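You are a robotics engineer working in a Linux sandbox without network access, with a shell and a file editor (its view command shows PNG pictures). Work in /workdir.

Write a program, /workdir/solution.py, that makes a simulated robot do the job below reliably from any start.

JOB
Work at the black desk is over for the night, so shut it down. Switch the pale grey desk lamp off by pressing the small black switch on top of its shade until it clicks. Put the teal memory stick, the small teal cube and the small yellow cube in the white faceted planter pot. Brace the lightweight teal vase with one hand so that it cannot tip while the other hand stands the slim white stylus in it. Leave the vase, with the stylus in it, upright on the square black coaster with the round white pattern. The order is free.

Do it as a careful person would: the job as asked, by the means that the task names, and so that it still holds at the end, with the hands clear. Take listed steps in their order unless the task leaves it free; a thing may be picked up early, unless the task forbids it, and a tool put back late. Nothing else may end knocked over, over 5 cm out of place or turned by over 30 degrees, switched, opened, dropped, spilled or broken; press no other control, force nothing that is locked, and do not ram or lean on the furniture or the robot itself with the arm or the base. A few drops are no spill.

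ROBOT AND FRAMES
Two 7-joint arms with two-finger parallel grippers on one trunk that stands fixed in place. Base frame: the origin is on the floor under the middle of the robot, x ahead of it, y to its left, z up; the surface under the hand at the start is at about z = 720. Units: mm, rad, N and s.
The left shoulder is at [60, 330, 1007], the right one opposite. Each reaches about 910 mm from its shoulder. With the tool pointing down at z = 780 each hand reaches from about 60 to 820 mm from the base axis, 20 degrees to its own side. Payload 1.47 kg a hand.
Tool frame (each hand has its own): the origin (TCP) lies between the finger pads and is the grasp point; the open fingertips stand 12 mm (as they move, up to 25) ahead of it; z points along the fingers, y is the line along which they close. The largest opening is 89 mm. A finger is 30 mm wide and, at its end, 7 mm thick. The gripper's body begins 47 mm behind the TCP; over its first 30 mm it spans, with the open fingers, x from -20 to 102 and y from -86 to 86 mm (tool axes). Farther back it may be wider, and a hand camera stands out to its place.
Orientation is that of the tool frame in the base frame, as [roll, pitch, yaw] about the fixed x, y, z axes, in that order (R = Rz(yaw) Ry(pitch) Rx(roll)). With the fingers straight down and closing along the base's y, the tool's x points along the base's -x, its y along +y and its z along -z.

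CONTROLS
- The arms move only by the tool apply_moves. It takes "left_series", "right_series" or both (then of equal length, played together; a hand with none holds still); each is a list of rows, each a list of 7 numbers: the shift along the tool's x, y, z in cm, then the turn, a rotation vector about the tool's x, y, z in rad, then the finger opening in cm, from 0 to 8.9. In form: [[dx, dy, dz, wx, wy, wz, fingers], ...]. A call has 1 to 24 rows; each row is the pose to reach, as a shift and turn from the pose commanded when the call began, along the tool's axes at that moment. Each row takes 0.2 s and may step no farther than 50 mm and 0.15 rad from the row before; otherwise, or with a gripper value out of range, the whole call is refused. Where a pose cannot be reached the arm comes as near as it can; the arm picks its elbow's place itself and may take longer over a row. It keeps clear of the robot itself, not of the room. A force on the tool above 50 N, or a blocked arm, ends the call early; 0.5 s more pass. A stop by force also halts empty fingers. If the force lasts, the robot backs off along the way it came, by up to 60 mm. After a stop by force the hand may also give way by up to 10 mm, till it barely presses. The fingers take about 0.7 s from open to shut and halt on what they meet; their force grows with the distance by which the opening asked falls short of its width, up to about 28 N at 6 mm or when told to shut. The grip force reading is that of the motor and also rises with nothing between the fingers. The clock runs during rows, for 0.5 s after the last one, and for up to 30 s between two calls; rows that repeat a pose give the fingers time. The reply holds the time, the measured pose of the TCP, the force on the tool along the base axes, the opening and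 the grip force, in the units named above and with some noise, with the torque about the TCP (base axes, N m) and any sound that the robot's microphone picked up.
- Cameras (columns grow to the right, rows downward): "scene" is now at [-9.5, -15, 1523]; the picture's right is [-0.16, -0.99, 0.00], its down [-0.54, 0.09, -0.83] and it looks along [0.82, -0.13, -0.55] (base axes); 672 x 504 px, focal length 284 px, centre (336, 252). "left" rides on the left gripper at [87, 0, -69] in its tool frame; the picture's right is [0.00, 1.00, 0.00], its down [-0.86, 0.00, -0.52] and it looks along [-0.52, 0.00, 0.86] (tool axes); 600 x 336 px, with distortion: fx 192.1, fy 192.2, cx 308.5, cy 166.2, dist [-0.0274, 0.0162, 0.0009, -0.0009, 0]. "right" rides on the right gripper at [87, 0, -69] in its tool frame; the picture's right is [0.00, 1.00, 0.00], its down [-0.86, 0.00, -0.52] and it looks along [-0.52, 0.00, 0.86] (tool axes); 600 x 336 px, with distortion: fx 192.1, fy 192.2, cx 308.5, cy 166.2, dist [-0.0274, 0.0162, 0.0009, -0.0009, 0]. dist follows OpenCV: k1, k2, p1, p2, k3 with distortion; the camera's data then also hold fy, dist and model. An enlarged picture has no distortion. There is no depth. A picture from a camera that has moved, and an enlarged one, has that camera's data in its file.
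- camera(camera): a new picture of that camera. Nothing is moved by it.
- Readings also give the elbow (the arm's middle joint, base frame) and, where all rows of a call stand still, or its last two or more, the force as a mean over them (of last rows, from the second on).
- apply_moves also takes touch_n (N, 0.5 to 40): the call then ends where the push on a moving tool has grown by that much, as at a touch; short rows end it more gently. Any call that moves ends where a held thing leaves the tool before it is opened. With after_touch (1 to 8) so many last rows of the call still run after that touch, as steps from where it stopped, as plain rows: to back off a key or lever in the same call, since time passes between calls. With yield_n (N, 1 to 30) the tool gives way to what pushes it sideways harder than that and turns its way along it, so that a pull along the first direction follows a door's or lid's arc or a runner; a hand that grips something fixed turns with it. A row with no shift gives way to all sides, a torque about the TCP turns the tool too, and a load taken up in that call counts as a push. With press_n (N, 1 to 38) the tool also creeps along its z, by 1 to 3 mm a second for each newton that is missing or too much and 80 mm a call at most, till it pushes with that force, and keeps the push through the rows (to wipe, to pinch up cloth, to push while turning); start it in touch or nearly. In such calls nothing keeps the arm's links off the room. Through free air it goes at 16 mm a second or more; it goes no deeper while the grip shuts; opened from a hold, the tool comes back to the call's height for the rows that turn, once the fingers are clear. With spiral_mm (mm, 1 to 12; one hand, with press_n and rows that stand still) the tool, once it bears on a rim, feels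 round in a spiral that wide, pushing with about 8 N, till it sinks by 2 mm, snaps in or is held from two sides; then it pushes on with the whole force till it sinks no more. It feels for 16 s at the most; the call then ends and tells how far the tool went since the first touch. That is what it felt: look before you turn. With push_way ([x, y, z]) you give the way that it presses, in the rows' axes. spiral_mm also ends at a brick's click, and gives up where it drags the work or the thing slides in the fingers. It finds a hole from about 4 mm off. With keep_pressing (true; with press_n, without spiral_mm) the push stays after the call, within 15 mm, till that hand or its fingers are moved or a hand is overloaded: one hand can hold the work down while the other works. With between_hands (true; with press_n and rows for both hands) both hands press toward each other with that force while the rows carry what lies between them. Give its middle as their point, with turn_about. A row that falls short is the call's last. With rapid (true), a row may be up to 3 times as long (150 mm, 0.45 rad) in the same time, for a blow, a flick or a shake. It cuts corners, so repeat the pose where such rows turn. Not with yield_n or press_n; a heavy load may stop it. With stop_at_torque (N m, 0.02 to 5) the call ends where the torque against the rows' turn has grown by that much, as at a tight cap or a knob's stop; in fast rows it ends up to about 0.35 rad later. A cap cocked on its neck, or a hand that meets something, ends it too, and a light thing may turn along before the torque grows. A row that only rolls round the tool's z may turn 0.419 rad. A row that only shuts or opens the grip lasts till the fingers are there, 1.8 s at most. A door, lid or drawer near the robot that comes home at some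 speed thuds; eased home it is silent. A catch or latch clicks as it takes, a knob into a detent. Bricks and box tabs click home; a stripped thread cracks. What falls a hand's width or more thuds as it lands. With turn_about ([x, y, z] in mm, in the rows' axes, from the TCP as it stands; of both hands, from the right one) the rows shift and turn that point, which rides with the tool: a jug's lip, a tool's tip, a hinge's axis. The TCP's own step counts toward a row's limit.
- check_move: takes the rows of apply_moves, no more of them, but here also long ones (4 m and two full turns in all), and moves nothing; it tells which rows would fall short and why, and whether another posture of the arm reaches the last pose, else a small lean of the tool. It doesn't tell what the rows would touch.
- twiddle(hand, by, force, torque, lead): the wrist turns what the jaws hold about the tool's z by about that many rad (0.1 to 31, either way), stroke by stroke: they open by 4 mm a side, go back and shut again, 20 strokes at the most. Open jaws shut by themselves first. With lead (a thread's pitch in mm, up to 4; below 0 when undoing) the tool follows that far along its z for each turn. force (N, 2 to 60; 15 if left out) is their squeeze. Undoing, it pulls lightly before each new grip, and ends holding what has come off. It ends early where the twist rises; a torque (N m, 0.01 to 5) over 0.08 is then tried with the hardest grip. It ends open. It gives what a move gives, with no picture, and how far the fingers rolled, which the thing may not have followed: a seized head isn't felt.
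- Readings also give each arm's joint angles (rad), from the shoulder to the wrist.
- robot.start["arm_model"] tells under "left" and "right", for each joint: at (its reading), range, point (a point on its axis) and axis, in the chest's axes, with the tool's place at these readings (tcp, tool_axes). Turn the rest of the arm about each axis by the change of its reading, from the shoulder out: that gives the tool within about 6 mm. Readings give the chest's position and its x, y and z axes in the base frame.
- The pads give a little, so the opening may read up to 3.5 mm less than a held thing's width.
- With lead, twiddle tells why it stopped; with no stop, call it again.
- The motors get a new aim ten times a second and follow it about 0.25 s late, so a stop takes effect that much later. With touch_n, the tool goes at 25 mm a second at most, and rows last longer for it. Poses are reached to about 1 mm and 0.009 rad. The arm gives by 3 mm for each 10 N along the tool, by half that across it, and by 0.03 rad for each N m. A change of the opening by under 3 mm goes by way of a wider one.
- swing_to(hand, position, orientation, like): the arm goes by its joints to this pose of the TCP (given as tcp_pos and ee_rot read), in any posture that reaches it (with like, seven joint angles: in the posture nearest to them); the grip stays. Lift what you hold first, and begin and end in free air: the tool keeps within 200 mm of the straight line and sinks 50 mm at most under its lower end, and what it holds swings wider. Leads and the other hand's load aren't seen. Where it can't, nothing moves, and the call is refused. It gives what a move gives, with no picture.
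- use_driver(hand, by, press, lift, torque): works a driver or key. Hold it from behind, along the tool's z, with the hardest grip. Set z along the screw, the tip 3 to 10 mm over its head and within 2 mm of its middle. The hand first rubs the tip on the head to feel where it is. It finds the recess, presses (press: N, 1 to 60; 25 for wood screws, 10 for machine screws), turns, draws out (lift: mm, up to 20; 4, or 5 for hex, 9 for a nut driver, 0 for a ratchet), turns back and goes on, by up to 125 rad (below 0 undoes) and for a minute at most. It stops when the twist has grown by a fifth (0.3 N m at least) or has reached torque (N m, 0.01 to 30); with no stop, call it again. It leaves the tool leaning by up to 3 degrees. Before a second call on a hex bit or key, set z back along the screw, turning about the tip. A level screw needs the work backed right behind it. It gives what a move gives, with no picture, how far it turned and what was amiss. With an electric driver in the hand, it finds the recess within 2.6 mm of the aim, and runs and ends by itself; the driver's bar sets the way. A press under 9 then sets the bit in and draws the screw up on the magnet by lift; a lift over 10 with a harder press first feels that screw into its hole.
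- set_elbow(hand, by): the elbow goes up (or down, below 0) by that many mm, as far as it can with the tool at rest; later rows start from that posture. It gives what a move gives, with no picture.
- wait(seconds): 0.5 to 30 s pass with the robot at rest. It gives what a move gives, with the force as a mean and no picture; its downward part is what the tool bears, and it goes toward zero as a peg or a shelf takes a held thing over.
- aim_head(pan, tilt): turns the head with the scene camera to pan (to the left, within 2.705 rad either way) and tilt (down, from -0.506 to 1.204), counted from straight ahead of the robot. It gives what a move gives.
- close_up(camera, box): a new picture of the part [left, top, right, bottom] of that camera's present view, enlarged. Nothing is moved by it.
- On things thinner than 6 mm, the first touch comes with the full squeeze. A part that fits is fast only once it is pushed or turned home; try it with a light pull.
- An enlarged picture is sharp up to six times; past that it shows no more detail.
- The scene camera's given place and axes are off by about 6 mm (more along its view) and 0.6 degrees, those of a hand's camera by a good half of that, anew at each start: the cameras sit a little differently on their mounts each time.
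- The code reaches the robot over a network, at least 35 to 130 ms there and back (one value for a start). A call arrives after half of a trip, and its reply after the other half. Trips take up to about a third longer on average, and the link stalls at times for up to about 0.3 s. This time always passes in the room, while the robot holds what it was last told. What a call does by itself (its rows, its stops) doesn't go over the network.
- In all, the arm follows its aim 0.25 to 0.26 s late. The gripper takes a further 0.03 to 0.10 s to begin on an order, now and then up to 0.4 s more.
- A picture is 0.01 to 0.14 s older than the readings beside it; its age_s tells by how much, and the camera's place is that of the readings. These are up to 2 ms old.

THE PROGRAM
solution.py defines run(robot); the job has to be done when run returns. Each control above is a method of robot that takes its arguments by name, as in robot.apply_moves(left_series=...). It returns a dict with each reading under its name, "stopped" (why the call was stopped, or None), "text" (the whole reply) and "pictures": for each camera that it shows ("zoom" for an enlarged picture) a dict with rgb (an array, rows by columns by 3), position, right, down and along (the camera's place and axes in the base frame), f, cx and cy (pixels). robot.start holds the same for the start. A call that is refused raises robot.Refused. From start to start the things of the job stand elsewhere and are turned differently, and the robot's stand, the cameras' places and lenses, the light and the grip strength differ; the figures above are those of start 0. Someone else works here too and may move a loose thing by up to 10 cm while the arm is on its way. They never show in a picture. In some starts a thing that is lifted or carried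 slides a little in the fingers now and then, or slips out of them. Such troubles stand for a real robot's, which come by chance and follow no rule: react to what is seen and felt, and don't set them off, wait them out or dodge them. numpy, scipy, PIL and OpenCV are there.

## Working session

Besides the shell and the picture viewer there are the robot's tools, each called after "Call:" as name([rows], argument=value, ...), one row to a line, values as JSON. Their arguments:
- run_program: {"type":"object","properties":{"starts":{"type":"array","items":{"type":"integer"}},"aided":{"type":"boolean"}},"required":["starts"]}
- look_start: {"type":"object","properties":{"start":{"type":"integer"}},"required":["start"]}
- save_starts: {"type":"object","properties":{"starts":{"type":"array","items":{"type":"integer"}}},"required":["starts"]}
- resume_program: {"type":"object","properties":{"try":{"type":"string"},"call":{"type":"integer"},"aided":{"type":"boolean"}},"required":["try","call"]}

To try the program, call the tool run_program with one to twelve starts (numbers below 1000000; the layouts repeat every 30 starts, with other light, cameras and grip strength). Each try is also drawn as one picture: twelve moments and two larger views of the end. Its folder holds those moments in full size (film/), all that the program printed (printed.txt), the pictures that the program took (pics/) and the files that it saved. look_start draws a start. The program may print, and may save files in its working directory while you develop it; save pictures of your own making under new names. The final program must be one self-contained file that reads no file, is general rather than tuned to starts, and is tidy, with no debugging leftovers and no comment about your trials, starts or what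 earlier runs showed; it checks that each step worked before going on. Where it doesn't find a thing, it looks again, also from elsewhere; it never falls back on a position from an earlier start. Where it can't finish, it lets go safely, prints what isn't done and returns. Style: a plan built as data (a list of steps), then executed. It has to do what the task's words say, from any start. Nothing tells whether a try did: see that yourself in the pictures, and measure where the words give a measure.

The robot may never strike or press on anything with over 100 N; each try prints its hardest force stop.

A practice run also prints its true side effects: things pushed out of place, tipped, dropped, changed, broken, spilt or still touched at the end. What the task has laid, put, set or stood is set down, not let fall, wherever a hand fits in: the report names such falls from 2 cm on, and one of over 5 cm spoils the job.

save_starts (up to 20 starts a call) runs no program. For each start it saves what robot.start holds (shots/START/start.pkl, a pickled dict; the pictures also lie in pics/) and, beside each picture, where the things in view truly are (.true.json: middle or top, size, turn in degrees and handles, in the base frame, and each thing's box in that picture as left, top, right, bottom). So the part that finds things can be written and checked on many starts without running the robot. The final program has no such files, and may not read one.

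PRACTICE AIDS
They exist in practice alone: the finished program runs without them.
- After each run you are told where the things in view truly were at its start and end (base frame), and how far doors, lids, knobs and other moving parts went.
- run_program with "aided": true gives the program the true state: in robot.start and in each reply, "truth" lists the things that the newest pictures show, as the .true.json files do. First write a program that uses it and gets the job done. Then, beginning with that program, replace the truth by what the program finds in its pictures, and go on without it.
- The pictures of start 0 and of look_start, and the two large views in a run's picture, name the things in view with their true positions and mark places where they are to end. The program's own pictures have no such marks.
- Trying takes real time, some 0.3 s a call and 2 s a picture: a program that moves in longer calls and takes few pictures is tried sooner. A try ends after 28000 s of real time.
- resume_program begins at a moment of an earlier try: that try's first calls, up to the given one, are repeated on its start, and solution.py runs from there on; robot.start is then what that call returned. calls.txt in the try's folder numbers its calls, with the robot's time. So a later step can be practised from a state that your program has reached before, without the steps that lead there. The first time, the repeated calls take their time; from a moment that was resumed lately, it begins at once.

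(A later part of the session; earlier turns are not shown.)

```bash
cd /workdir && cat src/20_arm.py src/25_route.py src/30_room.py
```

```text
# ---------------------------------------------------------------- the robot's body

# Balls round each link of the upright right arm, from its shoulder; the left arm is the mirror image.
LINK_BALLS = [
    beads(56, (0, 0, -230), (0, 0, -110)),
    beads(58, (0, 0, -60), (0, 0, 0), (0, 40, 0)),
    beads(56, (0, 80, 0), (0, 75, 115), (0, 0, 130), (0, 0, 190)),
    beads(54, (20, 0, 240), (52, 15, 293), (52, -35, 293)),
    beads(53, (52, -78, 293), (-25, -72, 352), (-25, 0, 352), (-25, 0, 470)),
    beads(46, (-25, 0, 520), (-25, -55, 575), (-25, -55, 635)),
    beads(49, (-25, 5, 640), (-98, 0, 636), (-98, 0, 700)),
]
HAND_BALLS = np.vstack([
    beads(43, (0, 0, -135), (0, 0, -112)),
    beads(31, (0, -22, -85), (0, 22, -85)),
    beads(21, (0, -32, -63), (0, 32, -63)),
    beads(14, (42, 0, -122), (72, 0, -98)),
    beads(24, (92, -7, -78), (92, 7, -78)),
])
TRUNK = [block((-135, 175), (-450, 450), (600, 745)), rod((-75, 0, 740), (-75, 0, 1450), 50),
         rod((-50, 0, 1430), (-50, 0, 1620), 100)]
WIDE_OPEN, LEAST_GAP = 89.0, 2.0
Option = namedtuple("Option", "cost index postures")
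cost_of = operator.attrgetter("cost")


def tip_reach(opening):
    """How far the fingertips stand ahead of the TCP; they swing forward as they close."""
    return -29.5 + math.sqrt(54.8 ** 2 - max(opening / 2 - 8.5, 0) ** 2)


def finger_balls(opening):
    """Balls round both fingers and their links, in the tool frame."""
    half, tip = opening / 2, tip_reach(opening)
    one = [(x, half + 3.5, tip - back, 4) for x in (-11, 0, 11) for back in (4, 18)]
    one += [(0, half + 6, tip - 17, 8), (0, half + 3, tip - 34, 12), (0, half + 10, tip - 52, 13),
            (0, half + 26, tip - 64, 12), (0, half + 37, tip - 74, 12)]
    return np.vstack([one, np.array(one) * (1, -1, 1, 1)])


class Arm:
    """Kinematics of one arm, on whole batches of postures."""

    def __init__(self, hand, start):
        model = start["arm_model"][hand]
        chest = pose(np.array(start["chest axes"], float).T, start["chest position"])
        self.points = carry(chest, model["point"])
        self.axes = unit(np.array(model["axis"]) @ chest[:3, :3].T)
        self.cross = np.array([np.cross(np.eye(3), axis) for axis in self.axes])
        self.home = np.array(model["at"])
        self.low, self.high = np.array(model["range"]).T
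        self.tool = chest @ pose(Rotation.from_matrix(np.array(model["tool_axes"]).T).as_matrix(), model["tcp"])
        self.shoulder = self.points[0]
        mirror = np.array([1, 1 if hand == "right" else -1, 1])
        upright = self.frames(np.zeros((1, 7)))[0]
        self.link_points = [carry(np.linalg.inv(frame), balls[:, :3] * mirror + self.shoulder)
                            for frame, balls in zip(upright, LINK_BALLS)]
        self.link_radii = np.concatenate([balls[:, 3] for balls in LINK_BALLS])
        self.link_of = np.concatenate([np.full(len(balls), k) for k, balls in enumerate(LINK_BALLS)])

    def frames(self, q):
        """How the base and each link have moved from the home posture: (n, 8, 4, 4)."""
        angle = (q - self.home)[:, :, None, None]
        turn = np.eye(3) + np.sin(angle) * self.cross + (1 - np.cos(angle)) * (self.cross @ self.cross)
        joint = np.tile(np.eye(4), (len(q), 8, 1, 1))
        joint[:, 1:, :3, :3] = turn
        joint[:, 1:, :3, 3] = self.points - (turn @ self.points[:, :, None])[..., 0]
        for k in range(2, 8):
            joint[:, k] = joint[:, k - 1] @ joint[:, k]
        return joint

    def tool_poses(self, q):
        return self.frames(q)[:, 7] @ self.tool

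    def jacobian(self, frames):
        """The tool's shift (in units of 300 mm) and turn for each joint: (n, 7, 6)."""
        tcp = (frames[:, 7] @ self.tool)[:, None, :3, 3]
        axes = (frames[:, :7, :3, :3] @ self.axes[:, :, None])[..., 0]
        points = (frames[:, :7, :3, :3] @ self.points[:, :, None])[..., 0] + frames[:, :7, :3, 3]
        return np.concatenate([np.cross(axes, tcp - points) / 300, axes], axis=2)

    def solve(self, q, goals, rounds):
        """Least joint motion from q towards the goal poses, as the arm itself goes. Gives q and 'reached'."""
        for _ in range(rounds):
            frames = self.frames(q)
            tool = frames[:, 7] @ self.tool
            shift = (goals[..., :3, 3] - tool[:, :3, 3]) / 300
            turn = Rotation.from_matrix(goals[..., :3, :3] @ tool[:, :3, :3].transpose(0, 2, 1)).as_rotvec()
            error = np.hstack([shift, turn])
            jacobian = self.jacobian(frames)
            damped = jacobian.transpose(0, 2, 1) @ jacobian + 1e-3 * np.eye(6)
            step = (jacobian @ np.linalg.solve(damped, error[..., None]))[..., 0]
            step /= np.maximum(np.abs(step).max(1, keepdims=True) / 0.5, 1)
            q = np.clip(q + step, self.low + 0.02, self.high - 0.02)
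        return q, np.abs(error).max(1) < 0.004

    def swivels(self, q, side):
        """The postures, 0.1 rad apart, through which the elbow swings to one side with the tool at rest."""
        goal, way, direction = self.tool_poses(q[None]), [q], None
        for _ in range(16):
            null = np.linalg.svd(self.jacobian(self.frames(way[-1][None]))[0].T)[2][-1]
            direction = null * (side * np.sign(null[0] + 1e-9) if direction is None else np.sign(null @ direction))
            after, reached = self.solve(way[-1][None] + 0.1 * direction / np.abs(direction).max(), goal, 3)
            if not reached[0]:
                break
            way.append(after[0])
        return np.array(way)

    def balls(self, q, opening, load=None):
        """Middles (n, m, 3) and radii of the balls round links, hand, fingers and load, in this order."""
        frames = self.frames(q)
        on_tool = np.vstack([HAND_BALLS, finger_balls(opening)] + ([] if load is None else [load]))
        groups = self.link_points + [carry(self.tool, on_tool[:, :3])]
        middles = [points @ frames[:, k, :3, :3].transpose(0, 2, 1) + frames[:, k, None, :3, 3]
                   for k, points in enumerate(groups)]
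        return np.concatenate(middles, axis=1).astype(np.float32), np.concatenate([self.link_radii, on_tool[:, 3]])


def ball_gaps(a, a_radii, b, b_radii):
    """Smallest gap between two sets of balls, for each posture of the batch."""
    square = (a * a).sum(-1)[..., :, None] + (b * b).sum(-1)[..., None, :] - 2 * a @ np.swapaxes(b, -1, -2)
    gaps = np.sqrt(np.maximum(square, 0)) - (a_radii[:, None] + b_radii).astype(np.float32)
    return gaps.min(axis=(-1, -2))


def softened(gap, give):
    """The gap to something that gives way by so much: better kept, but a bar only beyond that."""
    return LEAST_GAP + 12 + np.maximum(gap, gap * 12 / give)


def tightness(gap, strain=0.0):
    return 8 * (1 - np.minimum(gap, 30) / 30) ** 2 + 4 * strain


def effort(a, b):
    """The cost of going from one posture to another."""
    return np.abs(a - b) @ (0.3, 0.5, 0.3, 0.3, 0.2, 0.2, 0.12)


class Space:
    """What one arm, with its fingers and load as given, has to keep clear of."""

    def __init__(self, arm, opening, load, desk, solids, other_balls, soft, give):
        self.arm, self.opening, self.load = arm, opening, load
        self.desk, self.solids, self.other_balls, self.soft, self.give = desk, solids, other_balls, soft, give

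    def clearance(self, q):
        return self.gaps(q, False)[0]

    def gaps(self, q, on_desk):
        """For each posture the smallest gap, and that to the soft things alone.

        With on_desk, fingers and load may come right down to the desk."""
        middles, radii = self.arm.balls(q, self.opening, self.load)
        link = np.concatenate([self.arm.link_of, np.full(len(radii) - len(self.arm.link_of), 7)])
        fingers = len(self.arm.link_of) + len(HAND_BALLS)
        gaps = self.desk.distance(middles) - radii
        if on_desk:
            gaps[:, fingers:] = np.where(gaps[:, fingers:] > -4, 99, gaps[:, fingers:])
        moving = link > 1
        points, gaps = middles[:, moving], gaps[:, moving]
        soft = (gap_to(self.soft, points) - radii[moving]).min(1)
        least = np.minimum(np.minimum(gaps, gap_to(self.solids, points) - radii[moving]).min(1), softened(soft, self.give))
        for near, far in ((link <= 2, link >= 5), ((link == 3) | (link == 4), link == 7)):
            least = np.minimum(least, ball_gaps(middles[:, near], radii[near], middles[:, far], radii[far]))
        return np.minimum(least, ball_gaps(points, radii[moving], *self.other_balls)), soft

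    def excuse(self, q):
        """Trims the margin of whatever the arm already stands too near to at this posture."""
        middles, radii = self.arm.balls(q[None], self.opening, self.load)
        moving = np.count_nonzero(self.arm.link_of <= 1)
        gaps = [(solid.distance(middles[0]) - radii)[moving:].min() for solid in self.solids]
        self.solids = [solid.grown(min(gap - 3, 0)) for solid, gap in zip(self.solids, gaps)]
        return self

    def rate(self, q, ways, on_desk=True, leap=0.7):
        """Follows tool ways (n, steps, 4, 4) from postures q. Gives the least gap, the strain and the postures.

        A way fails where a joint would have to turn by more than `leap` in one step, or where the hand goes so far
        across the desk in touch with something soft that it may drag that along."""
        (gap, soft), strain = self.gaps(q, on_desk), self.strain(q)
        postures, dragged = np.repeat(q[:, None], ways.shape[1], axis=1), np.zeros(len(q))
        across = np.abs(np.diff((ways[..., :3, 3] - 80 * ways[..., :3, 2]) @ self.desk.rotation[:, 1], axis=1))
        for k in range(1, ways.shape[1]):
            live = np.flatnonzero(gap > -10)
            if not len(live):
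                break
            before = postures[live, k - 1]
            after, reached = self.arm.solve(before, ways[live, k], 4)
            least, near = self.gaps(after, on_desk)
            in_touch = np.clip((8 - np.minimum(soft[live], near)) / (np.abs(soft[live] - near) + 0.01), 0, 1)
            dragged[live] = (dragged[live] + across[live, k - 1] * in_touch) * (in_touch > 0)
            smooth = reached & (np.abs(after - before).max(1) < leap) & (dragged[live] < 2.5 * self.give)
            gap[live], soft[live] = np.where(smooth, np.minimum(gap[live], least), -99), near
            strain[live] = np.maximum(strain[live], self.strain(after) + dragged[live] / 50)
            postures[live, k:] = after[:, None]
        return gap, strain, postures

    def strain(self, q):
        """Grows near the joints' limits and as the elbow comes straight."""
        room = np.minimum(q - self.arm.low, self.arm.high - q)
        return (np.maximum(1 - room / 0.35, 0) ** 2).sum(1) + np.maximum(1 - q[:, 3] / 0.7, 0) ** 2

    def rank(self, now, ways, costs=0.0):
        """Rates tool ways (n, steps, 4, 4), each from several postures; gives the options that work, best first."""
        ways, tries = np.array(ways), int(np.clip(800 // len(ways), 6, 60))
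        index = np.repeat(np.arange(len(ways)), tries)
        seeds = RANDOM.uniform(self.arm.low, self.arm.high, (len(index), 7)) * (0.7, 0.5, 0.5, 1, 0.8, 0.8, 1)
        seeds[::tries] = now
        for k in (1, 2):
            seeds[k::tries, :6] = now[:6]
        first, reached = self.arm.solve(seeds, ways[index, 0], 25)
        index, first = index[reached], first[reached]
        if not len(index):
            return []
        gap, strain, postures = self.rate(first, ways[index])
        cost = (np.zeros(len(ways)) + costs)[index] + tightness(gap, strain)
        return [Option(cost[k], index[k], postures[k]) for k in np.argsort(cost) if gap[k] >= LEAST_GAP]


# ---------------------------------------------------------------- finding a way

# A leg leads from one posture to another along a string of tool poses, or by a swing of the elbow (no poses).
Leg = namedtuple("Leg", "begin poses posture")
Route = namedtuple("Route", "cost posture legs index", defaults=[None])
NO_ROUTE = Route(math.inf, None, ())
ONLY_SHIFTS = pose(np.eye(3), np.ones(3)) - np.eye(4)
SHARES = np.linspace(0, 1, 41)[:, None]


class Router:
    """Searches for a route through the space `free` to the start of one of the ways, to be followed in `work`."""

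    def __init__(self, free, work, ways, costs, options):
        self.arm, self.free, self.work, self.ways, self.costs = free.arm, free, work, ways, costs
        self.goals = np.array([option.postures[0] for option in options])
        self.goal_costs = np.array([option.cost for option in options])
        self.goal_index = np.array([option.index for option in options])

    def search(self, now):
        """Tries the direct route first, then grows a tree of detours. Gives the best route found."""
        stages = [Route(0.0, now, ())]
        ideal, best = self.hopes(stages).min(), self.finish(stages, 60)
        for slack in (2.5, 4.5, 8.0, math.inf, math.inf, math.inf):
            if best.cost < ideal + slack:
                break
            stages += self.swivels(stages) + self.branches(stages, 160)
            best = min(best, self.finish(stages, 360), key=cost_of)
        return best

    def hopes(self, stages):
        """What each stage (rows) would cost in all if it led straight on to each goal (columns)."""
        postures = np.array([stage.posture for stage in stages])
        so_far = np.array([stage.cost for stage in stages])
        return 0.6 * so_far[:, None] + effort(postures[:, None], self.goals) + self.goal_costs

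    def draw(self, stages, count, spread):
        """Promising pairs of a stage and a goal, drawn by lot."""
        hopes = self.hopes(stages)
        odds = np.exp((hopes.min() - hopes) / spread).ravel()
        chosen, goals = np.divmod(RANDOM.choice(odds.size, count, p=odds / odds.sum()), len(self.goals))
        return [stages[k] for k in chosen], goals

    def sweep(self, begin, end):
        """The tool's poses while the joints go evenly from each posture to its partner."""
        lines = begin[:, None] + SHARES * (end - begin)[:, None]
        return self.arm.tool_poses(lines.reshape(-1, 7)).reshape(len(begin), -1, 4, 4)

    def travel(self, begin, poses):
        """The cost of following each string of poses (infinite if it is not free), the last posture and its room."""
        gap, strain, postures = self.free.rate(begin, poses[:, ::2], on_desk=False)
        arrival, places = postures[:, -1], poses[:, :, :3, 3]
        room = self.free.clearance(arrival)
        ends = np.minimum(self.free.clearance(begin), room)
        cost = (effort(arrival, begin) + 3 * np.maximum(1 - gap / np.clip(ends, 5, 40), 0) ** 2 + 0.5 * strain
                + np.linalg.norm(np.diff(places, axis=1), axis=2).sum(1) / 1500)
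        if self.free.load is not None:
            off_desk = self.free.desk.distance(places * (1, 1, 0) + UP * (DESK_Z - 60))
            cost += np.maximum(off_desk + 40, 0).mean(1) / 25 + (places[..., 2].max(1) - places[:, [0, -1], 2].max(1)) / 100
        cost[(gap < np.minimum(ends - 2, 12)) | (gap <= -10)] = np.inf
        return cost, arrival, room

    def finish(self, stages, count):
        """The best of so many last legs: as the joints would go, or straight, or bowed."""
        chosen, goals = self.draw(stages, count, 0.8)
        begin, index = np.array([stage.posture for stage in chosen]), self.goal_index[goals]
        poses = self.sweep(begin, self.goals[goals])
        poses[:, -1] = self.ways[index, 0]
        places = poses[:, :, :3, 3]
        straight = places[:, :1] + SHARES * (places[:, -1:] - places[:, :1])
        bows = np.zeros((count, 1, 3))
        bows[1::3] = UP * RANDOM.uniform(10, 120, (len(bows[1::3]), 1, 1))
        bows[30:] += RANDOM.normal(0, 70, bows[30:].shape) * RANDOM.random((count - 30, 1, 1))
        places[0::3], places[1::3] = straight[0::3], straight[1::3]
        places += bows * (4 * SHARES * (1 - SHARES)) ** 0.7
        cost, arrival, room = self.travel(begin, poses)
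        gap, strain, _ = self.work.rate(arrival, self.ways[index])
        gap = np.minimum(gap, room)
        cost += [stage.cost for stage in chosen] + self.costs[index] + np.where(gap < LEAST_GAP, np.inf, tightness(gap, strain))
        best = NO_ROUTE
        for k in np.argsort(cost)[:6]:
            if cost[k] + 0.3 < best.cost:
                legs = chosen[k].legs + (Leg(begin[k], poses[k, 1:], arrival[k]),)
                best = min(best, Route(cost[k] + self.doubt(legs), arrival[k], legs, index[k]), key=cost_of)
        return best

    def doubt(self, legs):
        """What legs cost more where the elbow's course hangs on trifles; infinite if it may then meet something."""
        begin, poses, arrival = map(np.array, zip(*[leg for leg in legs if leg.poses is not None] * 6))
        nudged, _ = self.arm.solve(begin + RANDOM.normal(0, 0.04, begin.shape), self.arm.tool_poses(begin), 4)
        gap, _, postures = self.free.rate(nudged, poses + RANDOM.normal(0, 2, (len(poses), 1, 4, 4)) * ONLY_SHIFTS, False)
        least = np.minimum(np.minimum(self.free.clearance(nudged), self.free.clearance(arrival)), 12) - 10
        return math.inf if (gap < least).any() else 3 * max(np.abs(postures[:, -1] - arrival).max() - 0.15, 0)

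    def branches(self, stages, count):
        """New stages in free air: some of the joints go part of the way to a goal, and all stray a little."""
        chosen, goals = self.draw(stages, count, 1.5)
        begin = np.array([stage.posture for stage in chosen])
        shares = np.clip(RANDOM.uniform(-0.5, 1.5, (count, 3)), 0, 1)[:, [0, 0, 0, 0, 1, 1, 2]]
        end = begin + shares * (self.goals[goals] - begin) + RANDOM.normal(0, 0.3, begin.shape)
        poses = self.sweep(begin, np.clip(end, self.arm.low + 0.2, self.arm.high - 0.2))
        cost, arrival, room = self.travel(begin, poses)
        return [Route(stage.cost + cost[k] + 0.3, arrival[k], stage.legs + (Leg(begin[k], poses[k, 1:], arrival[k]),))
                for k, stage in enumerate(chosen) if np.isfinite(cost[k]) and room[k] > 20]

    def swivels(self, stages):
        """New stages that the elbow can swing to, in short swings and well clear of everything."""
        found = []
        for stage in {id(stage): stage for stage in self.draw(stages, 8, 1.0)[0]}.values():
            for side in (-1, 1):
                way, legs = self.arm.swivels(stage.posture, side), stage.legs
                gaps = np.minimum.accumulate(self.free.clearance(way))
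                for posture in way[:max(0, np.count_nonzero(gaps >= np.clip(gaps[0] - 1, 12, 25)) - 1)][5::5]:
                    legs += (Leg(None, None, posture),)
                    found.append(Route(stage.cost + 0.6 + 0.25 * (len(legs) - len(stage.legs)), posture, legs))
        return found


# ---------------------------------------------------------------- the room

# The furniture, with some margin, in the desk's own frame: origin under its front right corner,
# x towards the wall, y to the left. Where that frame lies is measured from the pictures.
DESK_TOP = block((0, 800), (0, 1700), (600, DESK_Z))
FURNITURE = {
    "wall": block((790, 900), (-1500, 2000), (0, 2400)),
    "bench": block((25, 800), (-1600, -92), (0, 1075)),
    "things on the bench": block((70, 800), (-1600, -120), (1000, 1112)),
    "printer": block((190, 800), (-1600, -260), (1000, 1650)),
    "print head": block((400, 620), (-300, -100), (1230, 1650)),
    "jug": block((30, 300), (-700, -400), (1000, 1300)),
    "duster": rod((430, -55, 600), (430, -55, 1060), 60),
    "laptop": block((242, 504), (364, 738), (932, 966), yaw=-12, pitch=-25),
    "laptop stand": block((320, 560), (388, 696), (700, 925), yaw=-12),
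    "laptop lid": block((458, 500), (340, 716), (990, 1265), yaw=-12),
    "monitor": block((400, 700), (680, 1400), (700, 1450)),
    "keyboard": block((290, 520), (780, 1400), (700, 765)),
    "mouse": rod((182, 606, 700), (182, 606, 772), 65),
    "speaker": block((433, 623), (52, 224), (700, 982), yaw=-12),
    "modem": block((520, 760), (240, 340), (700, 1030), yaw=-12),
    "lamp shade": rod((545, 190, 1240), (497, 164, 1354), 100),
    "lamp cap": rod((497, 164, 1354), (466, 148, 1427), 45),
    "lamp arm": rod((520, 120, 1405), (780, 20, 1170), 35),
}
UNEVEN = [block((10, 80), (25, 70), (700, 728)), block((76, 266), (435, 680), (700, 723), yaw=-11)]
# The laptop's lead lies across the desk and then rises to the laptop; its true course is traced in the pictures.
LEAD_RADIUS, LEAD_GIVE = 2.0, 20.0
LEAD = beads(8, (0, 323, 722), (160, 335, 722), (205, 337, 735), (280, 338, 815), (352, 344, 958))[:, :3]
PAD_PLACE, PAD_YAW = np.array([171.0, 557.0, DESK_Z]), radians(-101.2)
WORK_AREA = np.array([(x, y, DESK_Z) for x in (-20, 260, 540) for y in (-10, 300, 610)])
WORK_MIDDLE = np.array([170.0, 230.0, DESK_Z])
SEARCH_POINTS = np.array([(x, y, DESK_Z) for x, y in ((330, 240), (120, 330), (120, 120), (330, 110), (100, 480))])
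SWITCH_PLACE, SWITCH_AXIS = np.array([470.0, 148.0, 1423.0]), unit([0.36, 0.21, -0.91])
LAMPLIT_WALL, UNLIT_WALL = (np.array([(795, y, z) for y in range(-30, 400, 10) for z in range(low, low + 120, 10)])
                            for low in (1150, 1380))


# ---------------------------------------------------------------- the things of the job

CUBE_EDGE, STYLUS_HALF, STYLUS_RADIUS = 22.0, 83.0, 4.5
PLANTER_HEIGHT, VASE_HEIGHT, COASTER_HEIGHT = 65.0, 120.0, 4.0
VASE_PROFILE = [(0, 30), (10, 36.5), (20, 41), (30, 44), (42, 45.5), (55, 44), (70, 40), (85, 34), (100, 27), (120, 19)]

# Each thing's own frame stands on the desk under its middle. `sides` is how often it repeats in one turn.
Kind = namedtuple("Kind", "sides solids")
KINDS = {
    "teal cube": Kind(4, [block((-11, 11), (-11, 11), (0, CUBE_EDGE))]),
    "yellow cube": Kind(4, [block((-11, 11), (-11, 11), (0, CUBE_EDGE))]),
    "memory stick": Kind(2, [block((-26.5, 26.5), (-9, 9), (0, 8))]),
    "stylus": Kind(2, [block((-STYLUS_HALF, STYLUS_HALF), (-STYLUS_RADIUS, STYLUS_RADIUS), (0, 2 * STYLUS_RADIUS))]),
    "planter": Kind(360, [rod((0, 0, 0), (0, 0, PLANTER_HEIGHT), 44)]),
    "vase": Kind(360, [rod((0, 0, 0), (0, 0, z), r) for z, r in ((70, 45), (95, 37), (VASE_HEIGHT, 27))]),
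    "coaster": Kind(360, [block((-50, 50), (-50, 50), (0, COASTER_HEIGHT))]),
}
TALL = ("vase", "planter")
BULKY = (*TALL, "coaster")
STYLUS_IN_VASE = rod((0, 0, VASE_HEIGHT), (0, 0, 172), 22)


class Thing:
    def __init__(self, name, foot, yaw=0.0):
        self.name, self.foot, self.yaw = name, np.array(foot, float), yaw
        self.frame = pose(about(UP, yaw), foot)

    def solids(self):
        return [solid.moved(self.frame) for solid in KINDS[self.name].solids]

    def change_since(self, before):
        """The least motion that brings the thing from where it was to where it is."""
        turn = wrapped(self.yaw - before.yaw, 2 * math.pi / KINDS[self.name].sides)
        return pose(about(UP, turn), self.foot) @ pose(np.eye(3), -before.foot)
```

```bash
cd /workdir && cat src/50_body.py src/55_watcher.py
```

```text
# ---------------------------------------------------------------- moving

TRAVEL_OPENING = 40.0
OTHER = {"left": "right", "right": "left"}


class Body:
    """The robot with its newest readings, and motions that keep clear of what is known of the room."""

    def __init__(self, robot):
        self.robot, self.readings = robot, dict(robot.start)
        self.arms = {hand: Arm(hand, robot.start) for hand in ("left", "right")}
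        self.openings = {hand: WIDE_OPEN for hand in self.arms}
        self.loads = {hand: None for hand in self.arms}
        self.desk_frame, self.lead, self.lead_give = np.eye(4), LEAD, LEAD_GIVE
        self.things, self.at_rest = {}, False
        # The small things that left the hand at their vessel, and those of them that were then seen in it.
        self.offered, self.stowed = set(), set()

    def call(self, name, **arguments):
        try:
            reply = getattr(self.robot, name)(**arguments)
        except self.robot.Refused as refusal:
            raise Setback(f"{name} was refused: {refusal}") from refusal
        self.readings.update(reply)
        return reply

    def tool(self, hand):
        rotation = Rotation.from_euler("xyz", self.readings[hand + "_ee_rot"]).as_matrix()
        return pose(rotation, self.readings[hand + "_tcp_pos"])

    def joints(self, hand):
        return np.array(self.readings[hand + "_joint angles"])

    def width(self, hand):
        return self.readings[hand + "_opening"]

    def in_room(self, solids):
        return [solid.moved(self.desk_frame) for solid in solids]

    def obstacles(self, without=()):
        solids = TRUNK + self.in_room(solid for name, solid in FURNITURE.items() if name not in without)
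        solids += [solid for name, thing in self.things.items() if name not in without for solid in thing.solids()]
        if "stylus" in self.offered and "vase" in self.things and "vase" not in without:
            solids.append(STYLUS_IN_VASE.moved(self.things["vase"].frame))
        return solids

    def space(self, hand, opening=None, without=(), other_at=None):
        """The hand's surroundings, less the named things; the other arm stands as now, or at all of other_at."""
        other = OTHER[hand]
        postures = [self.joints(other)] if other_at is None else other_at
        balls = [self.arms[other].balls(posture[None], self.width(other), None if k else self.loads[other])
                 for k, posture in enumerate(postures)]
        other_balls = np.vstack([middles[0] for middles, _ in balls]), np.concatenate([radii for _, radii in balls])
        hanging = self.lead[self.lead[:, 2] > DESK_Z + 14]
        knots = hanging[np.linspace(0, len(hanging) - 1, 5).astype(int)]
        return Space(self.arms[hand], opening or max(self.width(hand), self.openings[hand]), self.loads[hand],
                     DESK_TOP.moved(self.desk_frame), self.obstacles(without), other_balls,
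                     [rod(a, b, 2 * LEAD_RADIUS) for a, b in zip(knots, knots[1:])], self.lead_give)

    def fits(self, hand, space, way):
        """Whether the arm, from the posture that it has now, can follow the way."""
        return space.rate(self.joints(hand)[None], np.array([[self.tool(hand), *way[1:]]]), leap=1.3)[0][0] > LEAST_GAP - 6

    def reach(self, hand, ways, costs=0.0, work=None):
        """Chooses one of the tool ways, goes to its first pose, and gives its index.

        The ways are judged in the space `work`, the route there among all that is known."""
        if self.openings[hand] > TRAVEL_OPENING + 10:
            self.grip(hand, TRAVEL_OPENING)
        ways, costs, work = np.array(ways), np.zeros(len(ways)) + costs, work or self.space(hand)
        options = work.rank(self.joints(hand), ways, costs)
        if not options:
            raise NoRoom(f"the {hand} arm has no room for it")
        for _ in range(4):
            now = self.joints(hand)
            route = Router(self.space(hand).excuse(now), work, ways, costs, options).search(now)
            if route is NO_ROUTE:
                break
            if all(self.follow(hand, leg) for leg in route.legs[:-1]):
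                self.follow(hand, route.legs[-1])
                if self.fits(hand, work, ways[route.index]):
                    return route.index
        raise NoRoom(f"the {hand} arm finds no free way")

    def follow(self, hand, leg):
        """Goes one leg of a route, and tells whether the arm has come to stand as foreseen."""
        if leg.poses is None:
            self.call("swing_to", hand=hand, position=list(self.readings[hand + "_tcp_pos"]),
                      orientation=list(self.readings[hand + "_ee_rot"]), like=leg.posture.tolist())
        else:
            self.move(hand, *leg.poses)
        return np.abs(self.joints(hand) - leg.posture).max() < 0.25

    def play(self, hand, poses, **options):
        """One row for each pose, in as few calls as may be; ends at the first stop."""
        self.at_rest = False
        for k in range(0, len(poses), 24):
            back = np.linalg.inv(self.tool(hand))
            rows = [[*(step[:3, 3] / 10).tolist(), *Rotation.from_matrix(step[:3, :3]).as_rotvec().tolist(),
                     self.openings[hand] / 10] for step in back @ np.array(poses[k:k + 24])]
            reply = self.call("apply_moves", **{hand + "_series": rows}, **options)
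            if reply["stopped"]:
                break
        return reply

    def glide(self, hand, *goals, pace=40.0, **options):
        """Moves evenly through the goals, at most `pace` mm a row, and gives the reply."""
        keys = [self.tool(hand), *goals]
        lengths = [max(distance / pace, angle / 0.13, 1e-6) for distance, angle in map(span, keys, keys[1:])]
        marks = np.concatenate([[0], np.cumsum(lengths)])
        rows = np.interp(np.linspace(0, marks[-1], math.ceil(marks[-1]) + 1)[1:], marks, np.arange(len(keys)))
        legs = np.minimum(rows.astype(int), len(goals) - 1)
        return self.play(hand, [blend(keys[k], keys[k + 1], [r - k])[0] for k, r in zip(legs, rows)], **options)

    def move(self, hand, *goals, pace=40.0):
        """A glide that has to arrive."""
        reply = self.glide(hand, *goals, pace=pace)
        distance, angle = span(self.tool(hand), goals[-1])
        if reply["stopped"] or distance > 8 or angle > 0.06:
            raise Setback(f"the {hand} hand did not arrive: {reply['stopped']}")

    def grip(self, hand, opening):
        self.openings[hand] = float(np.clip(opening, 0, WIDE_OPEN))
        self.play(hand, [self.tool(hand)])
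        return self.width(hand)


# ---------------------------------------------------------------- looking

Hold = namedtuple("Hold", "name frame least")
STRAY = 130.0


def silhouette(name, foot, with_stylus=False):
    """Clouds of points whose hulls cover a tall thing in any picture."""
    clouds = [(VASE if name == "vase" else hoops([(0, 30), (33, 44), (PLANTER_HEIGHT, 39)])) * 1.05 + foot]
    return clouds + [hoops([(VASE_HEIGHT, 13), (170, 26)]) + foot] * with_stylus


class Watcher(Body):
    """What the robot learns from its cameras."""

    def __init__(self, robot):
        super().__init__(robot)
        self.held = {hand: None for hand in self.arms}
        self.head = View(robot.start["pictures"]["scene"])
        self.camera_errors = {camera: np.zeros(3) for camera in ("scene", "left", "right")}
        self.lamp_off, self.head_aligned, self.last_coaster = False, False, None
        # Where each thing was expected when a hand's camera last failed to see it.
        self.missed = {}

    def look(self, hand):
        picture = self.call("camera", camera=hand)["pictures"][hand]
        return View(picture, self.tool(hand)[:3, :3] @ self.camera_errors[hand])

    def look_closely(self, points):
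        """An enlarged picture of these points from the head's camera."""
        picture = self.call("close_up", camera="scene", box=self.head.box(points))["pictures"]["zoom"]
        return View(picture, self.camera_errors["scene"])

    def turn_head(self, pan, tilt):
        self.call("aim_head", pan=float(pan), tilt=float(tilt))
        self.head = View(self.call("camera", camera="scene")["pictures"]["scene"])

    def calibrate(self, hand):
        """Learns how far the hand's camera is off from where its picture shows the fingers' screws."""
        if self.width(hand) < WIDE_OPEN - 1:
            self.grip(hand, WIDE_OPEN)
        view, tool = self.look(hand), self.tool(hand)
        guesses = np.mgrid[-9:10:1.5, -9:10:1.5, -12:13:2].reshape(3, -1).T @ view.axes @ tool[:3, :3]
        score, shift = settle(view, FINGER_SCREWS, lambda shifts: tool @ frames_of(0 * shifts, shifts), guesses, (1, 1, 1), 1)
        if score > 0.85:
            self.camera_errors[hand] -= shift

    # ---- the desk and the lamp

    def place_desk(self, view, middle, radius):
        """Sets the desk's frame by the orange mouse pad; tells whether the picture shows that."""
        score, pad = find_thing(view, "mouse pad", middle, radius, lambda points: points[:, 0] > -200)
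        if score < LOOKS["mouse pad"].least:
            return False
        turn = about(UP, wrapped(pad.yaw - PAD_YAW, math.pi))
        self.move_desk(pose(turn, pad.foot - turn @ PAD_PLACE))
        return True

    def move_desk(self, frame):
        self.desk_frame, self.lead = frame, carry(frame, LEAD)

    def get_ready(self):
        self.calibrate("left")
        self.calibrate("right")
        self.find_desk()

    def find_desk(self):
        """Finds the desk, looking round if need be, and leaves the head aimed at the work."""
        pans = [0.0, -0.7, 0.7]
        while not self.place_desk(self.head, (450, 0), 650):
            if not pans:
                raise Setback("the desk is not to be seen")
            self.turn_head(pans.pop(0), 0.75)
        sight = carry(self.desk_frame, WORK_AREA).mean(0) - self.head.position
        self.turn_head(math.atan2(sight[1], sight[0]), math.atan2(-sight[2], math.hypot(*sight[:2])))
        pad = carry(self.desk_frame, PAD_PLACE)
        self.place_desk(self.look_closely(pad + hoops([(0, 200)])), pad, 50)

    def align_desk(self, switch):
        """Corrects the desk's frame by where the hand's camera has found the switch."""
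        self.move_desk(shifted(self.desk_frame, at_height(switch - carry(self.desk_frame, SWITCH_PLACE), 0)))

    def sight_switch(self, view):
        """The sight line to the lamp's switch in a list, which is empty if the picture does not show it."""
        guess = carry(self.desk_frame, SWITCH_PLACE)
        plane = np.linalg.svd([guess - view.position])[2][1:]
        frames = lambda shifts: np.array([pose(self.desk_frame[:3, :3], place) for place in guess + shifts @ plane])
        guesses = np.mgrid[-30:31:2, -30:31:2].reshape(2, -1).T
        score, shift = settle(view, SWITCH_MARKS, frames, guesses, (1, 1), 2)
        return [(view.position, unit(guess + shift @ plane - view.position))] * bool(score > 0.7)

    def lamp_glow(self):
        """How bright the wall behind the lamp is, against the wall higher up."""
        view = self.look("right")
        lit, unlit = (np.nanmean(view.read(view.rgb.mean(2), view.pixels(carry(self.desk_frame, wall))))
                      for wall in (LAMPLIT_WALL, UNLIT_WALL))
        return lit / unlit

    # ---- the things on the desk

    def in_sight(self, view, points):
        """Which of the points lie over the desk, with no furniture between them and the camera."""
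        lines = points[:, None] + np.linspace(0, 0.9, 40)[:, None] * (view.position - points)[:, None]
        on_desk = carry(np.linalg.inv(self.desk_frame), points)[:, :2].min(1) > -10
        return on_desk & (gap_to(self.in_room(FURNITURE.values()), lines).min(1) > -15)

    def less_tall_things(self, view, but=None):
        """The view without what the vase and the planter cover, and so without what is in them."""
        return view.without(*(cloud for name in TALL if name != but and name in self.things for cloud in
                              silhouette(name, self.things[name].foot, name == "vase" and "stylus" in self.offered)))

    def less_all_things(self, view):
        solids = [solid for name, thing in self.things.items() if name not in TALL for solid in thing.solids()]
        return self.less_tall_things(view).without(*(
            solid.middle + corners(*[(-1, 1)] * 3) * solid.half @ solid.rotation.T for solid in solids))

    def seek(self, view, name, middle, radius, avoid=()):
        """Looks for one thing in a picture, not at the places to avoid; gives the match and the thing, or None."""
        def allowed(points):
            return self.in_sight(view, points) & [all(apart(point, other) > 18 for other in avoid) for point in points]

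        view = view if name == "vase" else self.less_tall_things(view, but=name)
        score, thing = find_thing(view, name, middle, radius, allowed)
        return score, thing if score >= LOOKS[name].least + 0.12 * (name in self.stowed) else None

    def seek_covered_coaster(self, view, last):
        """Looks for the coaster's border round the vase's foot; at its last place, a little of that is enough."""
        view, foot = self.less_tall_things(view), self.things["vase"].foot
        score, thing = fit_thing(view, "covered coaster", (*last.foot[:2], last.yaw))
        stayed = apart(thing.foot, last.foot) < 10 and apart(foot, last.foot) < 100
        score, thing = best_fit([((score + 0.3) * stayed, last),
                                 find_thing(view, "covered coaster", foot, 90, lambda points: self.in_sight(view, points))])
        if score >= LOOKS["covered coaster"].least:
            self.things["coaster"] = Thing("coaster", thing.foot, thing.yaw)

    def take_in(self, view, names, middle, radius):
        """Notes where on the desk the picture shows the named things."""
        scores = {}
        for name in (name for name in (*BULKY, "stylus", "yellow cube", "teal cube", "memory stick") if name in names):
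            scores[name], thing = self.seek(view, name, middle, radius)
            if thing:
                self.things[name] = thing
            else:
                del scores[name]
        teal = sorted({"teal cube", "memory stick"} & set(scores), key=scores.get)
        if len(teal) == 2 and apart(*(self.things[name].foot for name in teal)) < 18:
            _, self.things[teal[0]] = self.seek(view, teal[0], middle, radius, [self.things[teal[1]].foot])
            if not self.things[teal[0]]:
                del self.things[teal[0]], scores[teal[0]]
        self.stowed -= set(scores)
        self.offered -= set(scores)

    def overview(self):
        area = carry(self.desk_frame, WORK_AREA)
        return self.look_closely(np.vstack([area, area + UP * VASE_HEIGHT]))

    def survey(self, view):
        """Finds everything on the desk afresh in an overview."""
        self.last_coaster, self.things = self.things.get("coaster", self.last_coaster), {}
        self.take_in(view, KINDS, carry(self.desk_frame, WORK_AREA).mean(0), 310)
        if "vase" in self.things and "coaster" not in self.things and self.last_coaster:
            self.seek_covered_coaster(view, self.last_coaster)
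        if "vase" in self.things and "stylus" in self.offered - self.stowed and self.seen_in_vase(view):
            self.stowed.add("stylus")
        self.lead = trace_lead(self.less_all_things(view), carry(self.desk_frame, LEAD), self.desk_frame[:3, 1], 70)

    def align_head(self, overview):
        """Learns how far the head's camera is off, from the things that the right hand's camera sees as well."""
        view = self.look("right")
        fits = [(thing, *self.seek(view, name, thing.foot, 35)) for name, thing in self.things.items()]
        pairs = [(thing.foot - overview.position, seen.foot - thing.foot) for thing, score, seen in fits if seen and score > 0.7]

        def misses(error):
            return np.concatenate([0.1 * error] + [(error - ray * error[2] / ray[2] - shift)[:2] for ray, shift in pairs])

        error = optimize.least_squares(misses, np.zeros(3), loss="soft_l1", f_scale=1.5).x
        self.camera_errors["scene"] += error
        overview.position += error
        self.survey(overview)
        self.head_aligned = True

    def scan(self, hand, names):
        self.take_in(self.look(hand), names, self.tool(hand)[:3, 3], 260)

    def glance(self, hand, name):
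        """Looks for a thing from near by, and notes what else is plainly no longer where it was. Gives it or None."""
        view = self.look(hand)
        held = [hold.name for hold in self.held.values() if hold]
        for other in (other for other in TALL if other in self.things and other not in (name, *held)):
            score, thing = self.seek(view, other, self.things[other].foot, STRAY)
            if score > 0.7 and apart(thing.foot, self.things[other].foot) > 12:
                self.things[other] = thing
        _, thing = self.seek(view, name, self.things[name].foot, STRAY)
        if not thing and name not in BULKY:
            score, thing = confirm_thing(self.less_tall_things(view), self.things[name])
            thing = thing if score > 0.55 * LOOKS[name].least else None
        self.things[name] = thing or self.things[name]
        if name not in BULKY:
            near = (self.lead[:, 2] < DESK_Z + 12) & (gap_to(self.things[name].solids(), self.lead) < 50)
            self.lead = trace_lead(self.less_all_things(view), self.lead, self.desk_frame[:3, 1], 12, near)
        return thing

    def spot(self, hand, name):
        """Finds a thing again from near by. Where the head has found it anew after a miss, the head is trusted."""
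        expected, missed = self.things[name].foot, self.missed.pop(name, None)
        if not self.glance(hand, name) and (missed is None or apart(missed, expected) > 10):
            self.missed[name] = expected
            raise Setback(f"the {name} is not to be seen where it was")
        return self.things[name]

    def seen_in_planter(self, name):
        """Whether the right hand's camera sees the thing's tint in the planter's mouth."""
        view, foot = self.look("right"), self.things["planter"].foot
        inside = foot + hoops(itertools.product((30, 55), range(2, 28, 2)), 24)
        tint = view.read(view.tint(LOOKS[name].guises[0][0].tint), view.pixels(inside))
        rim = view.read(view.tint(LOOKS[name].guises[0][0].tint), view.pixels(foot + hoops([(PLANTER_HEIGHT, 32)])))
        return np.mean(tint > np.nanmedian(rim) + 0.8) > 0.12

    # ---- the stylus at the vase

    def sight_mouth(self, view):
        """Where the middle of the vase's mouth is."""
        guesses = [(*self.things["vase"].foot[:2] + shift, 0, 1) for shift in np.mgrid[-12:13:4, -12:13:4].reshape(2, -1).T]
        score, (x, y, _, _) = settle(view, [VASE_MOUTH], standing_frames, guesses, (1, 1, 0, 0.02), 3)
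        return at_height((x, y) if score > 0.4 else self.things["vase"].foot, DESK_Z + VASE_HEIGHT)

    def sight_stylus(self, tip, down):
        """The vase's mouth, and the held stylus's tip and direction in the right tool's frame, by the left camera."""
        view, tool = self.look("left"), self.tool("right")
        grip = tip - down * ((tip - tip_reach(2 * STYLUS_RADIUS) * UP) @ down)

        def frames(settings):
            """From rows of the stylus's tilt in the fingers, its length below them, and a shift across them."""
            turns = Rotation.from_rotvec(settings[:, :1] * (0, 1, 0))
            upright = Rotation.from_matrix(rod(down, 0 * down, 1).rotation)
            return tool @ frames_of((turns * upright).as_rotvec(), grip + turns.apply(down) * settings[:, 1:2]
                                    + turns.apply(np.cross(down, (0, 1, 0))) * settings[:, 2:])

        guesses = list(itertools.product(np.arange(-0.4, 0.41, 0.02), math.dist(tip, grip) + np.arange(-15, 21, 5), [0]))
        score, settings = best_fit(settle(view, marks, frames, guesses, (0.007, 1, 1), 3) for marks in STYLUS_ENDS)
        if score > 0.62:
            end = np.linalg.inv(tool) @ frames(settings[None])[0]
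            tip, down = end[:3, 3], -end[:3, 2]
        return self.sight_mouth(view), tip, down

    def seen_in_vase(self, view):
        """Whether the picture shows the end of the stylus standing out of the vase's mouth."""
        foot = self.things["vase"].foot

        def frames(settings):
            """From rows of where the stylus passes the mouth and how it leans."""
            leans = unit(np.column_stack([np.clip(settings[:, 2:], -0.35, 0.35), np.ones(len(settings))]))
            mouths = foot + np.column_stack([np.clip(settings[:, :2], -14, 14), np.full(len(settings), VASE_HEIGHT)])
            return frames_of(np.cross(UP, leans), mouths + 45 * leans) @ np.diag([1, -1, -1, 1])

        guesses = list(itertools.product(*[range(-12, 13, 4)] * 2, *[(-0.25, -0.12, 0, 0.12, 0.25)] * 2))
        return settle(view, STYLUS_ENDS[1], frames, guesses, (1, 1, 0.03, 0.03), 3)[0] > 0.6
```

```bash
cd /workdir && ls runs/014_start109 runs/014_start109/film && sed -n 86,102p runs/014_start109/calls.txt | cut -c1-200 && head -c 1500 runs/014_start109/state.jsonl && cat src/10_geometry.py
```

```text
runs/014_start109:
calls.txt
film
film.png
log.txt
pics
printed.txt
solution.py
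state.jsonl

runs/014_start109/film:
00_0s.png
01_16s.png
02_27s.png
03_57s.png
04_76s.png
05_96s.png
06_107s.png
07_130s.png
08_161s.png
09_197s.png
10_221s.png
11_270s.png
86 187.5 s apply_moves
87 193.0 s apply_moves
88 194.2 s apply_moves
89 194.2 s camera
90 196.9 s apply_moves
91 198.4 s apply_moves
92 198.4 s camera
93 199.6 s apply_moves
94 202.5 s apply_moves
95 206.7 s apply_moves
96 209.3 s apply_moves
97 210.2 s apply_moves
98 211.4 s apply_moves
99 212.5 s apply_moves
100 214.3 s apply_moves
101 214.3 s camera
102 215.8 s apply_moves
{"stopped": null, "time": 0.0, "left_tcp_pos": [327.2, 330.3, 1229.6], "left_ee_rot": [-3.14, 0.0, -3.141], "left_ft_force": [0.3, -0.4, 0.3], "left_ft_torque": [-0.02, -0.03, 0.02], "left_opening": 88.8, "left_grip_force": 0.0, "left_joint angles": [1.52, -0.895, -0.571, 1.693, -0.541, 2.183, -2.335], "left_elbow": [79.0, 531.3, 1223.3], "right_tcp_pos": [326.8, -330.2, 1229.2], "right_ee_rot": [3.141, 0.0, -3.142], "right_ft_force": [-0.5, 0.8, -0.4], "right_ft_torque": [0.01, -0.01, 0.01], "right_opening": 88.9, "right_grip_force": 0.1, "right_joint angles": [1.054, -0.702, -0.497, 1.73, -0.349, 2.025, -2.639], "right_elbow": [4.6, -476.0, 1261.6], "chest position": [-0.0, -0.2, 1006.9], "chest axes": [[1.0, 0.0, 0.0], [0.0, 1.0, 0.0], [0.0, 0.0, 1.0]], "head pan, tilt": [-0.138, 0.6], "truth": [{"name": "memory stick", "centre": [390.0, 66.0, 724.0], "size": [53.0, 18.0, 8.0], "yaw": 43.0, "tilt": 0, "foot_top_z": [720.0, 728.0]}, {"name": "printed planter", "centre": [465.0, -21.0, 752.0], "size": [86.0, 84.0, 65.0], "yaw": 79.0, "tilt": 0, "foot_top_z": [720.0, 785.0]}, {"name": "test cube", "centre": [335.0, 86.0, 731.0], "size": [22.0, 22.0, 22.0], "yaw": -75.0, "tilt": 0, "foot_top_z": [720.0, 742.0]}, {"name": "test cube",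 "centre": [542.0, -24.0, 731.0], "size": [22.0, 22.0, 22.0], "yaw": 104.0, "tilt": 0, "foot_top_z": [720.0, 742.0]}, {"name": "printed vase", "centre": [516.0, -174.0, 780.0], "size": [84.0, 82.0, 120.0], "yaw": -16.0, "tilt": 0, "foot_top_z": [72"""Shuts the black desk down for the night.

The lamp is switched off, the memory stick and both cubes go into the planter, the stylus is stood in the vase while
the left hand braces that, and the vase is left on the coaster. Everything is found in the pictures by fitting its
outline, and the arms are routed round a model of the furniture. PLAN, at the end, lists the steps.
Units are mm and rad; poses are 4 x 4 matrices in the base frame.
"""
import contextlib
import copy
import itertools
import math
import operator
from collections import namedtuple
from math import radians

import cv2
import numpy as np
from scipy import ndimage, optimize, spatial
from scipy.spatial.transform import Rotation

UP = np.array([0.0, 0.0, 1.0])
DESK_Z = 720.0
RANDOM = np.random.default_rng(0)


class Setback(Exception):
    """One go at a step did not work; the step may be tried again."""


class NoRoom(Setback):
    """The arm cannot get to where it is wanted."""


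# ---------------------------------------------------------------- geometry

def unit(v):
    v = np.asarray(v, float)
    return v / np.linalg.norm(v, axis=-1, keepdims=True)


def heading(angle):
    return np.array([math.cos(angle), math.sin(angle), 0.0])


def about(axis, angle):
    return Rotation.from_rotvec(np.asarray(axis, float) * angle).as_matrix()


def pose(rotation, position):
    result = np.eye(4)
    result[:3, :3], result[:3, 3] = rotation, position
    return result


def shifted(start, by):
    return pose(start[:3, :3], start[:3, 3] + by)


def carry(frame, points):
    return np.asarray(points, float) @ frame[:3, :3].T + frame[:3, 3]


def at_height(point, z):
    return np.array([point[0], point[1], z], float)


def at_level(tool, z):
    return pose(tool[:3, :3], at_height(tool[:3, 3], z))


def apart(a, b):
    """Distance in plan."""
    return math.hypot(a[0] - b[0], a[1] - b[1])


def tool_axes(facing, lean=0.0):
    """Fingers down, tool x along the heading `facing`; then the fingers lean towards that heading.

    A positive lean lifts the hand camera, a negative one puts it underneath."""
    x = heading(facing) * math.cos(lean) + UP * math.sin(lean)
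    z = heading(facing) * math.sin(lean) - UP * math.cos(lean)
    return np.column_stack([x, np.cross(z, x), z])


def grasp(point, facing, lean, ahead=0.0):
    """The tool pose that has the point so far ahead of its TCP."""
    axes = tool_axes(facing, lean)
    return pose(axes, point - ahead * axes[:, 2])


def backed(tool, by):
    return shifted(tool, -by * tool[:3, 2])


def wrapped(angle, period=2 * math.pi):
    return (angle + period / 2) % period - period / 2


def blend(a, b, shares):
    """Poses on the straight way from a to b."""
    turn = Rotation.from_matrix(a[:3, :3].T @ b[:3, :3]).as_rotvec()
    return [pose(a[:3, :3] @ about(turn, s), a[:3, 3] + s * (b[:3, 3] - a[:3, 3])) for s in shares]


def span(a, b):
    """Distance and angle between two poses."""
    return np.linalg.norm(b[:3, 3] - a[:3, 3]), Rotation.from_matrix(a[:3, :3].T @ b[:3, :3]).magnitude()


def beads(radius, *corners):
    """Balls (x, y, z, r) strung along a polyline."""
    points = [corners[0]]
    for a, b in zip(corners, corners[1:]):
        points += list(np.linspace(a, b, math.ceil(math.dist(a, b) / (1.2 * radius)) + 1)[1:])
    return np.column_stack([points, np.full(len(points), float(radius))])


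class Solid:
    """A box, or with round_=True a cylinder about its own z, given by its middle and half sizes."""

    def __init__(self, middle, half, rotation=np.eye(3), round_=False):
        self.middle, self.half = np.array(middle, float), np.array(half, float)
        self.rotation, self.round = rotation, round_

    def moved(self, frame):
        return Solid(carry(frame, self.middle), self.half, frame[:3, :3] @ self.rotation, self.round)

    def grown(self, by):
        return Solid(self.middle, self.half + by, self.rotation, self.round)

    def distance(self, points):
        local = np.abs((points - self.middle.astype(points.dtype)) @ self.rotation.astype(points.dtype))
        x, y, z = local[..., 0], local[..., 1], local[..., 2]
        over = [np.hypot(x, y) - self.half[0]] if self.round else [x - self.half[0], y - self.half[1]]
        over.append(z - self.half[2])
        return np.sqrt(sum(np.maximum(o, 0) ** 2 for o in over)) + np.minimum(np.maximum.reduce(over), 0)


def block(x, y, z, yaw=0.0, pitch=0.0):
    """A box from its ranges, then turned about its middle (degrees)."""
    ranges = np.array([x, y, z], float)
    rotation = Rotation.from_euler("yz", [pitch, yaw], degrees=True).as_matrix()
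    return Solid(ranges.mean(1), np.ptp(ranges, axis=1) / 2, rotation)


def rod(a, b, radius):
    a, b = np.array(a, float), np.array(b, float)
    rotation = Rotation.align_vectors([b - a], [UP])[0].as_matrix()
    return Solid((a + b) / 2, (radius, radius, math.dist(a, b) / 2), rotation, round_=True)


def gap_to(solids, points):
    """Distance from each point to the nearest of the solids."""
    gaps = np.full(points.shape[:-1], 999.0, points.dtype)
    for solid in solids:
        gaps = np.minimum(gaps, solid.distance(points))
    return gaps
```

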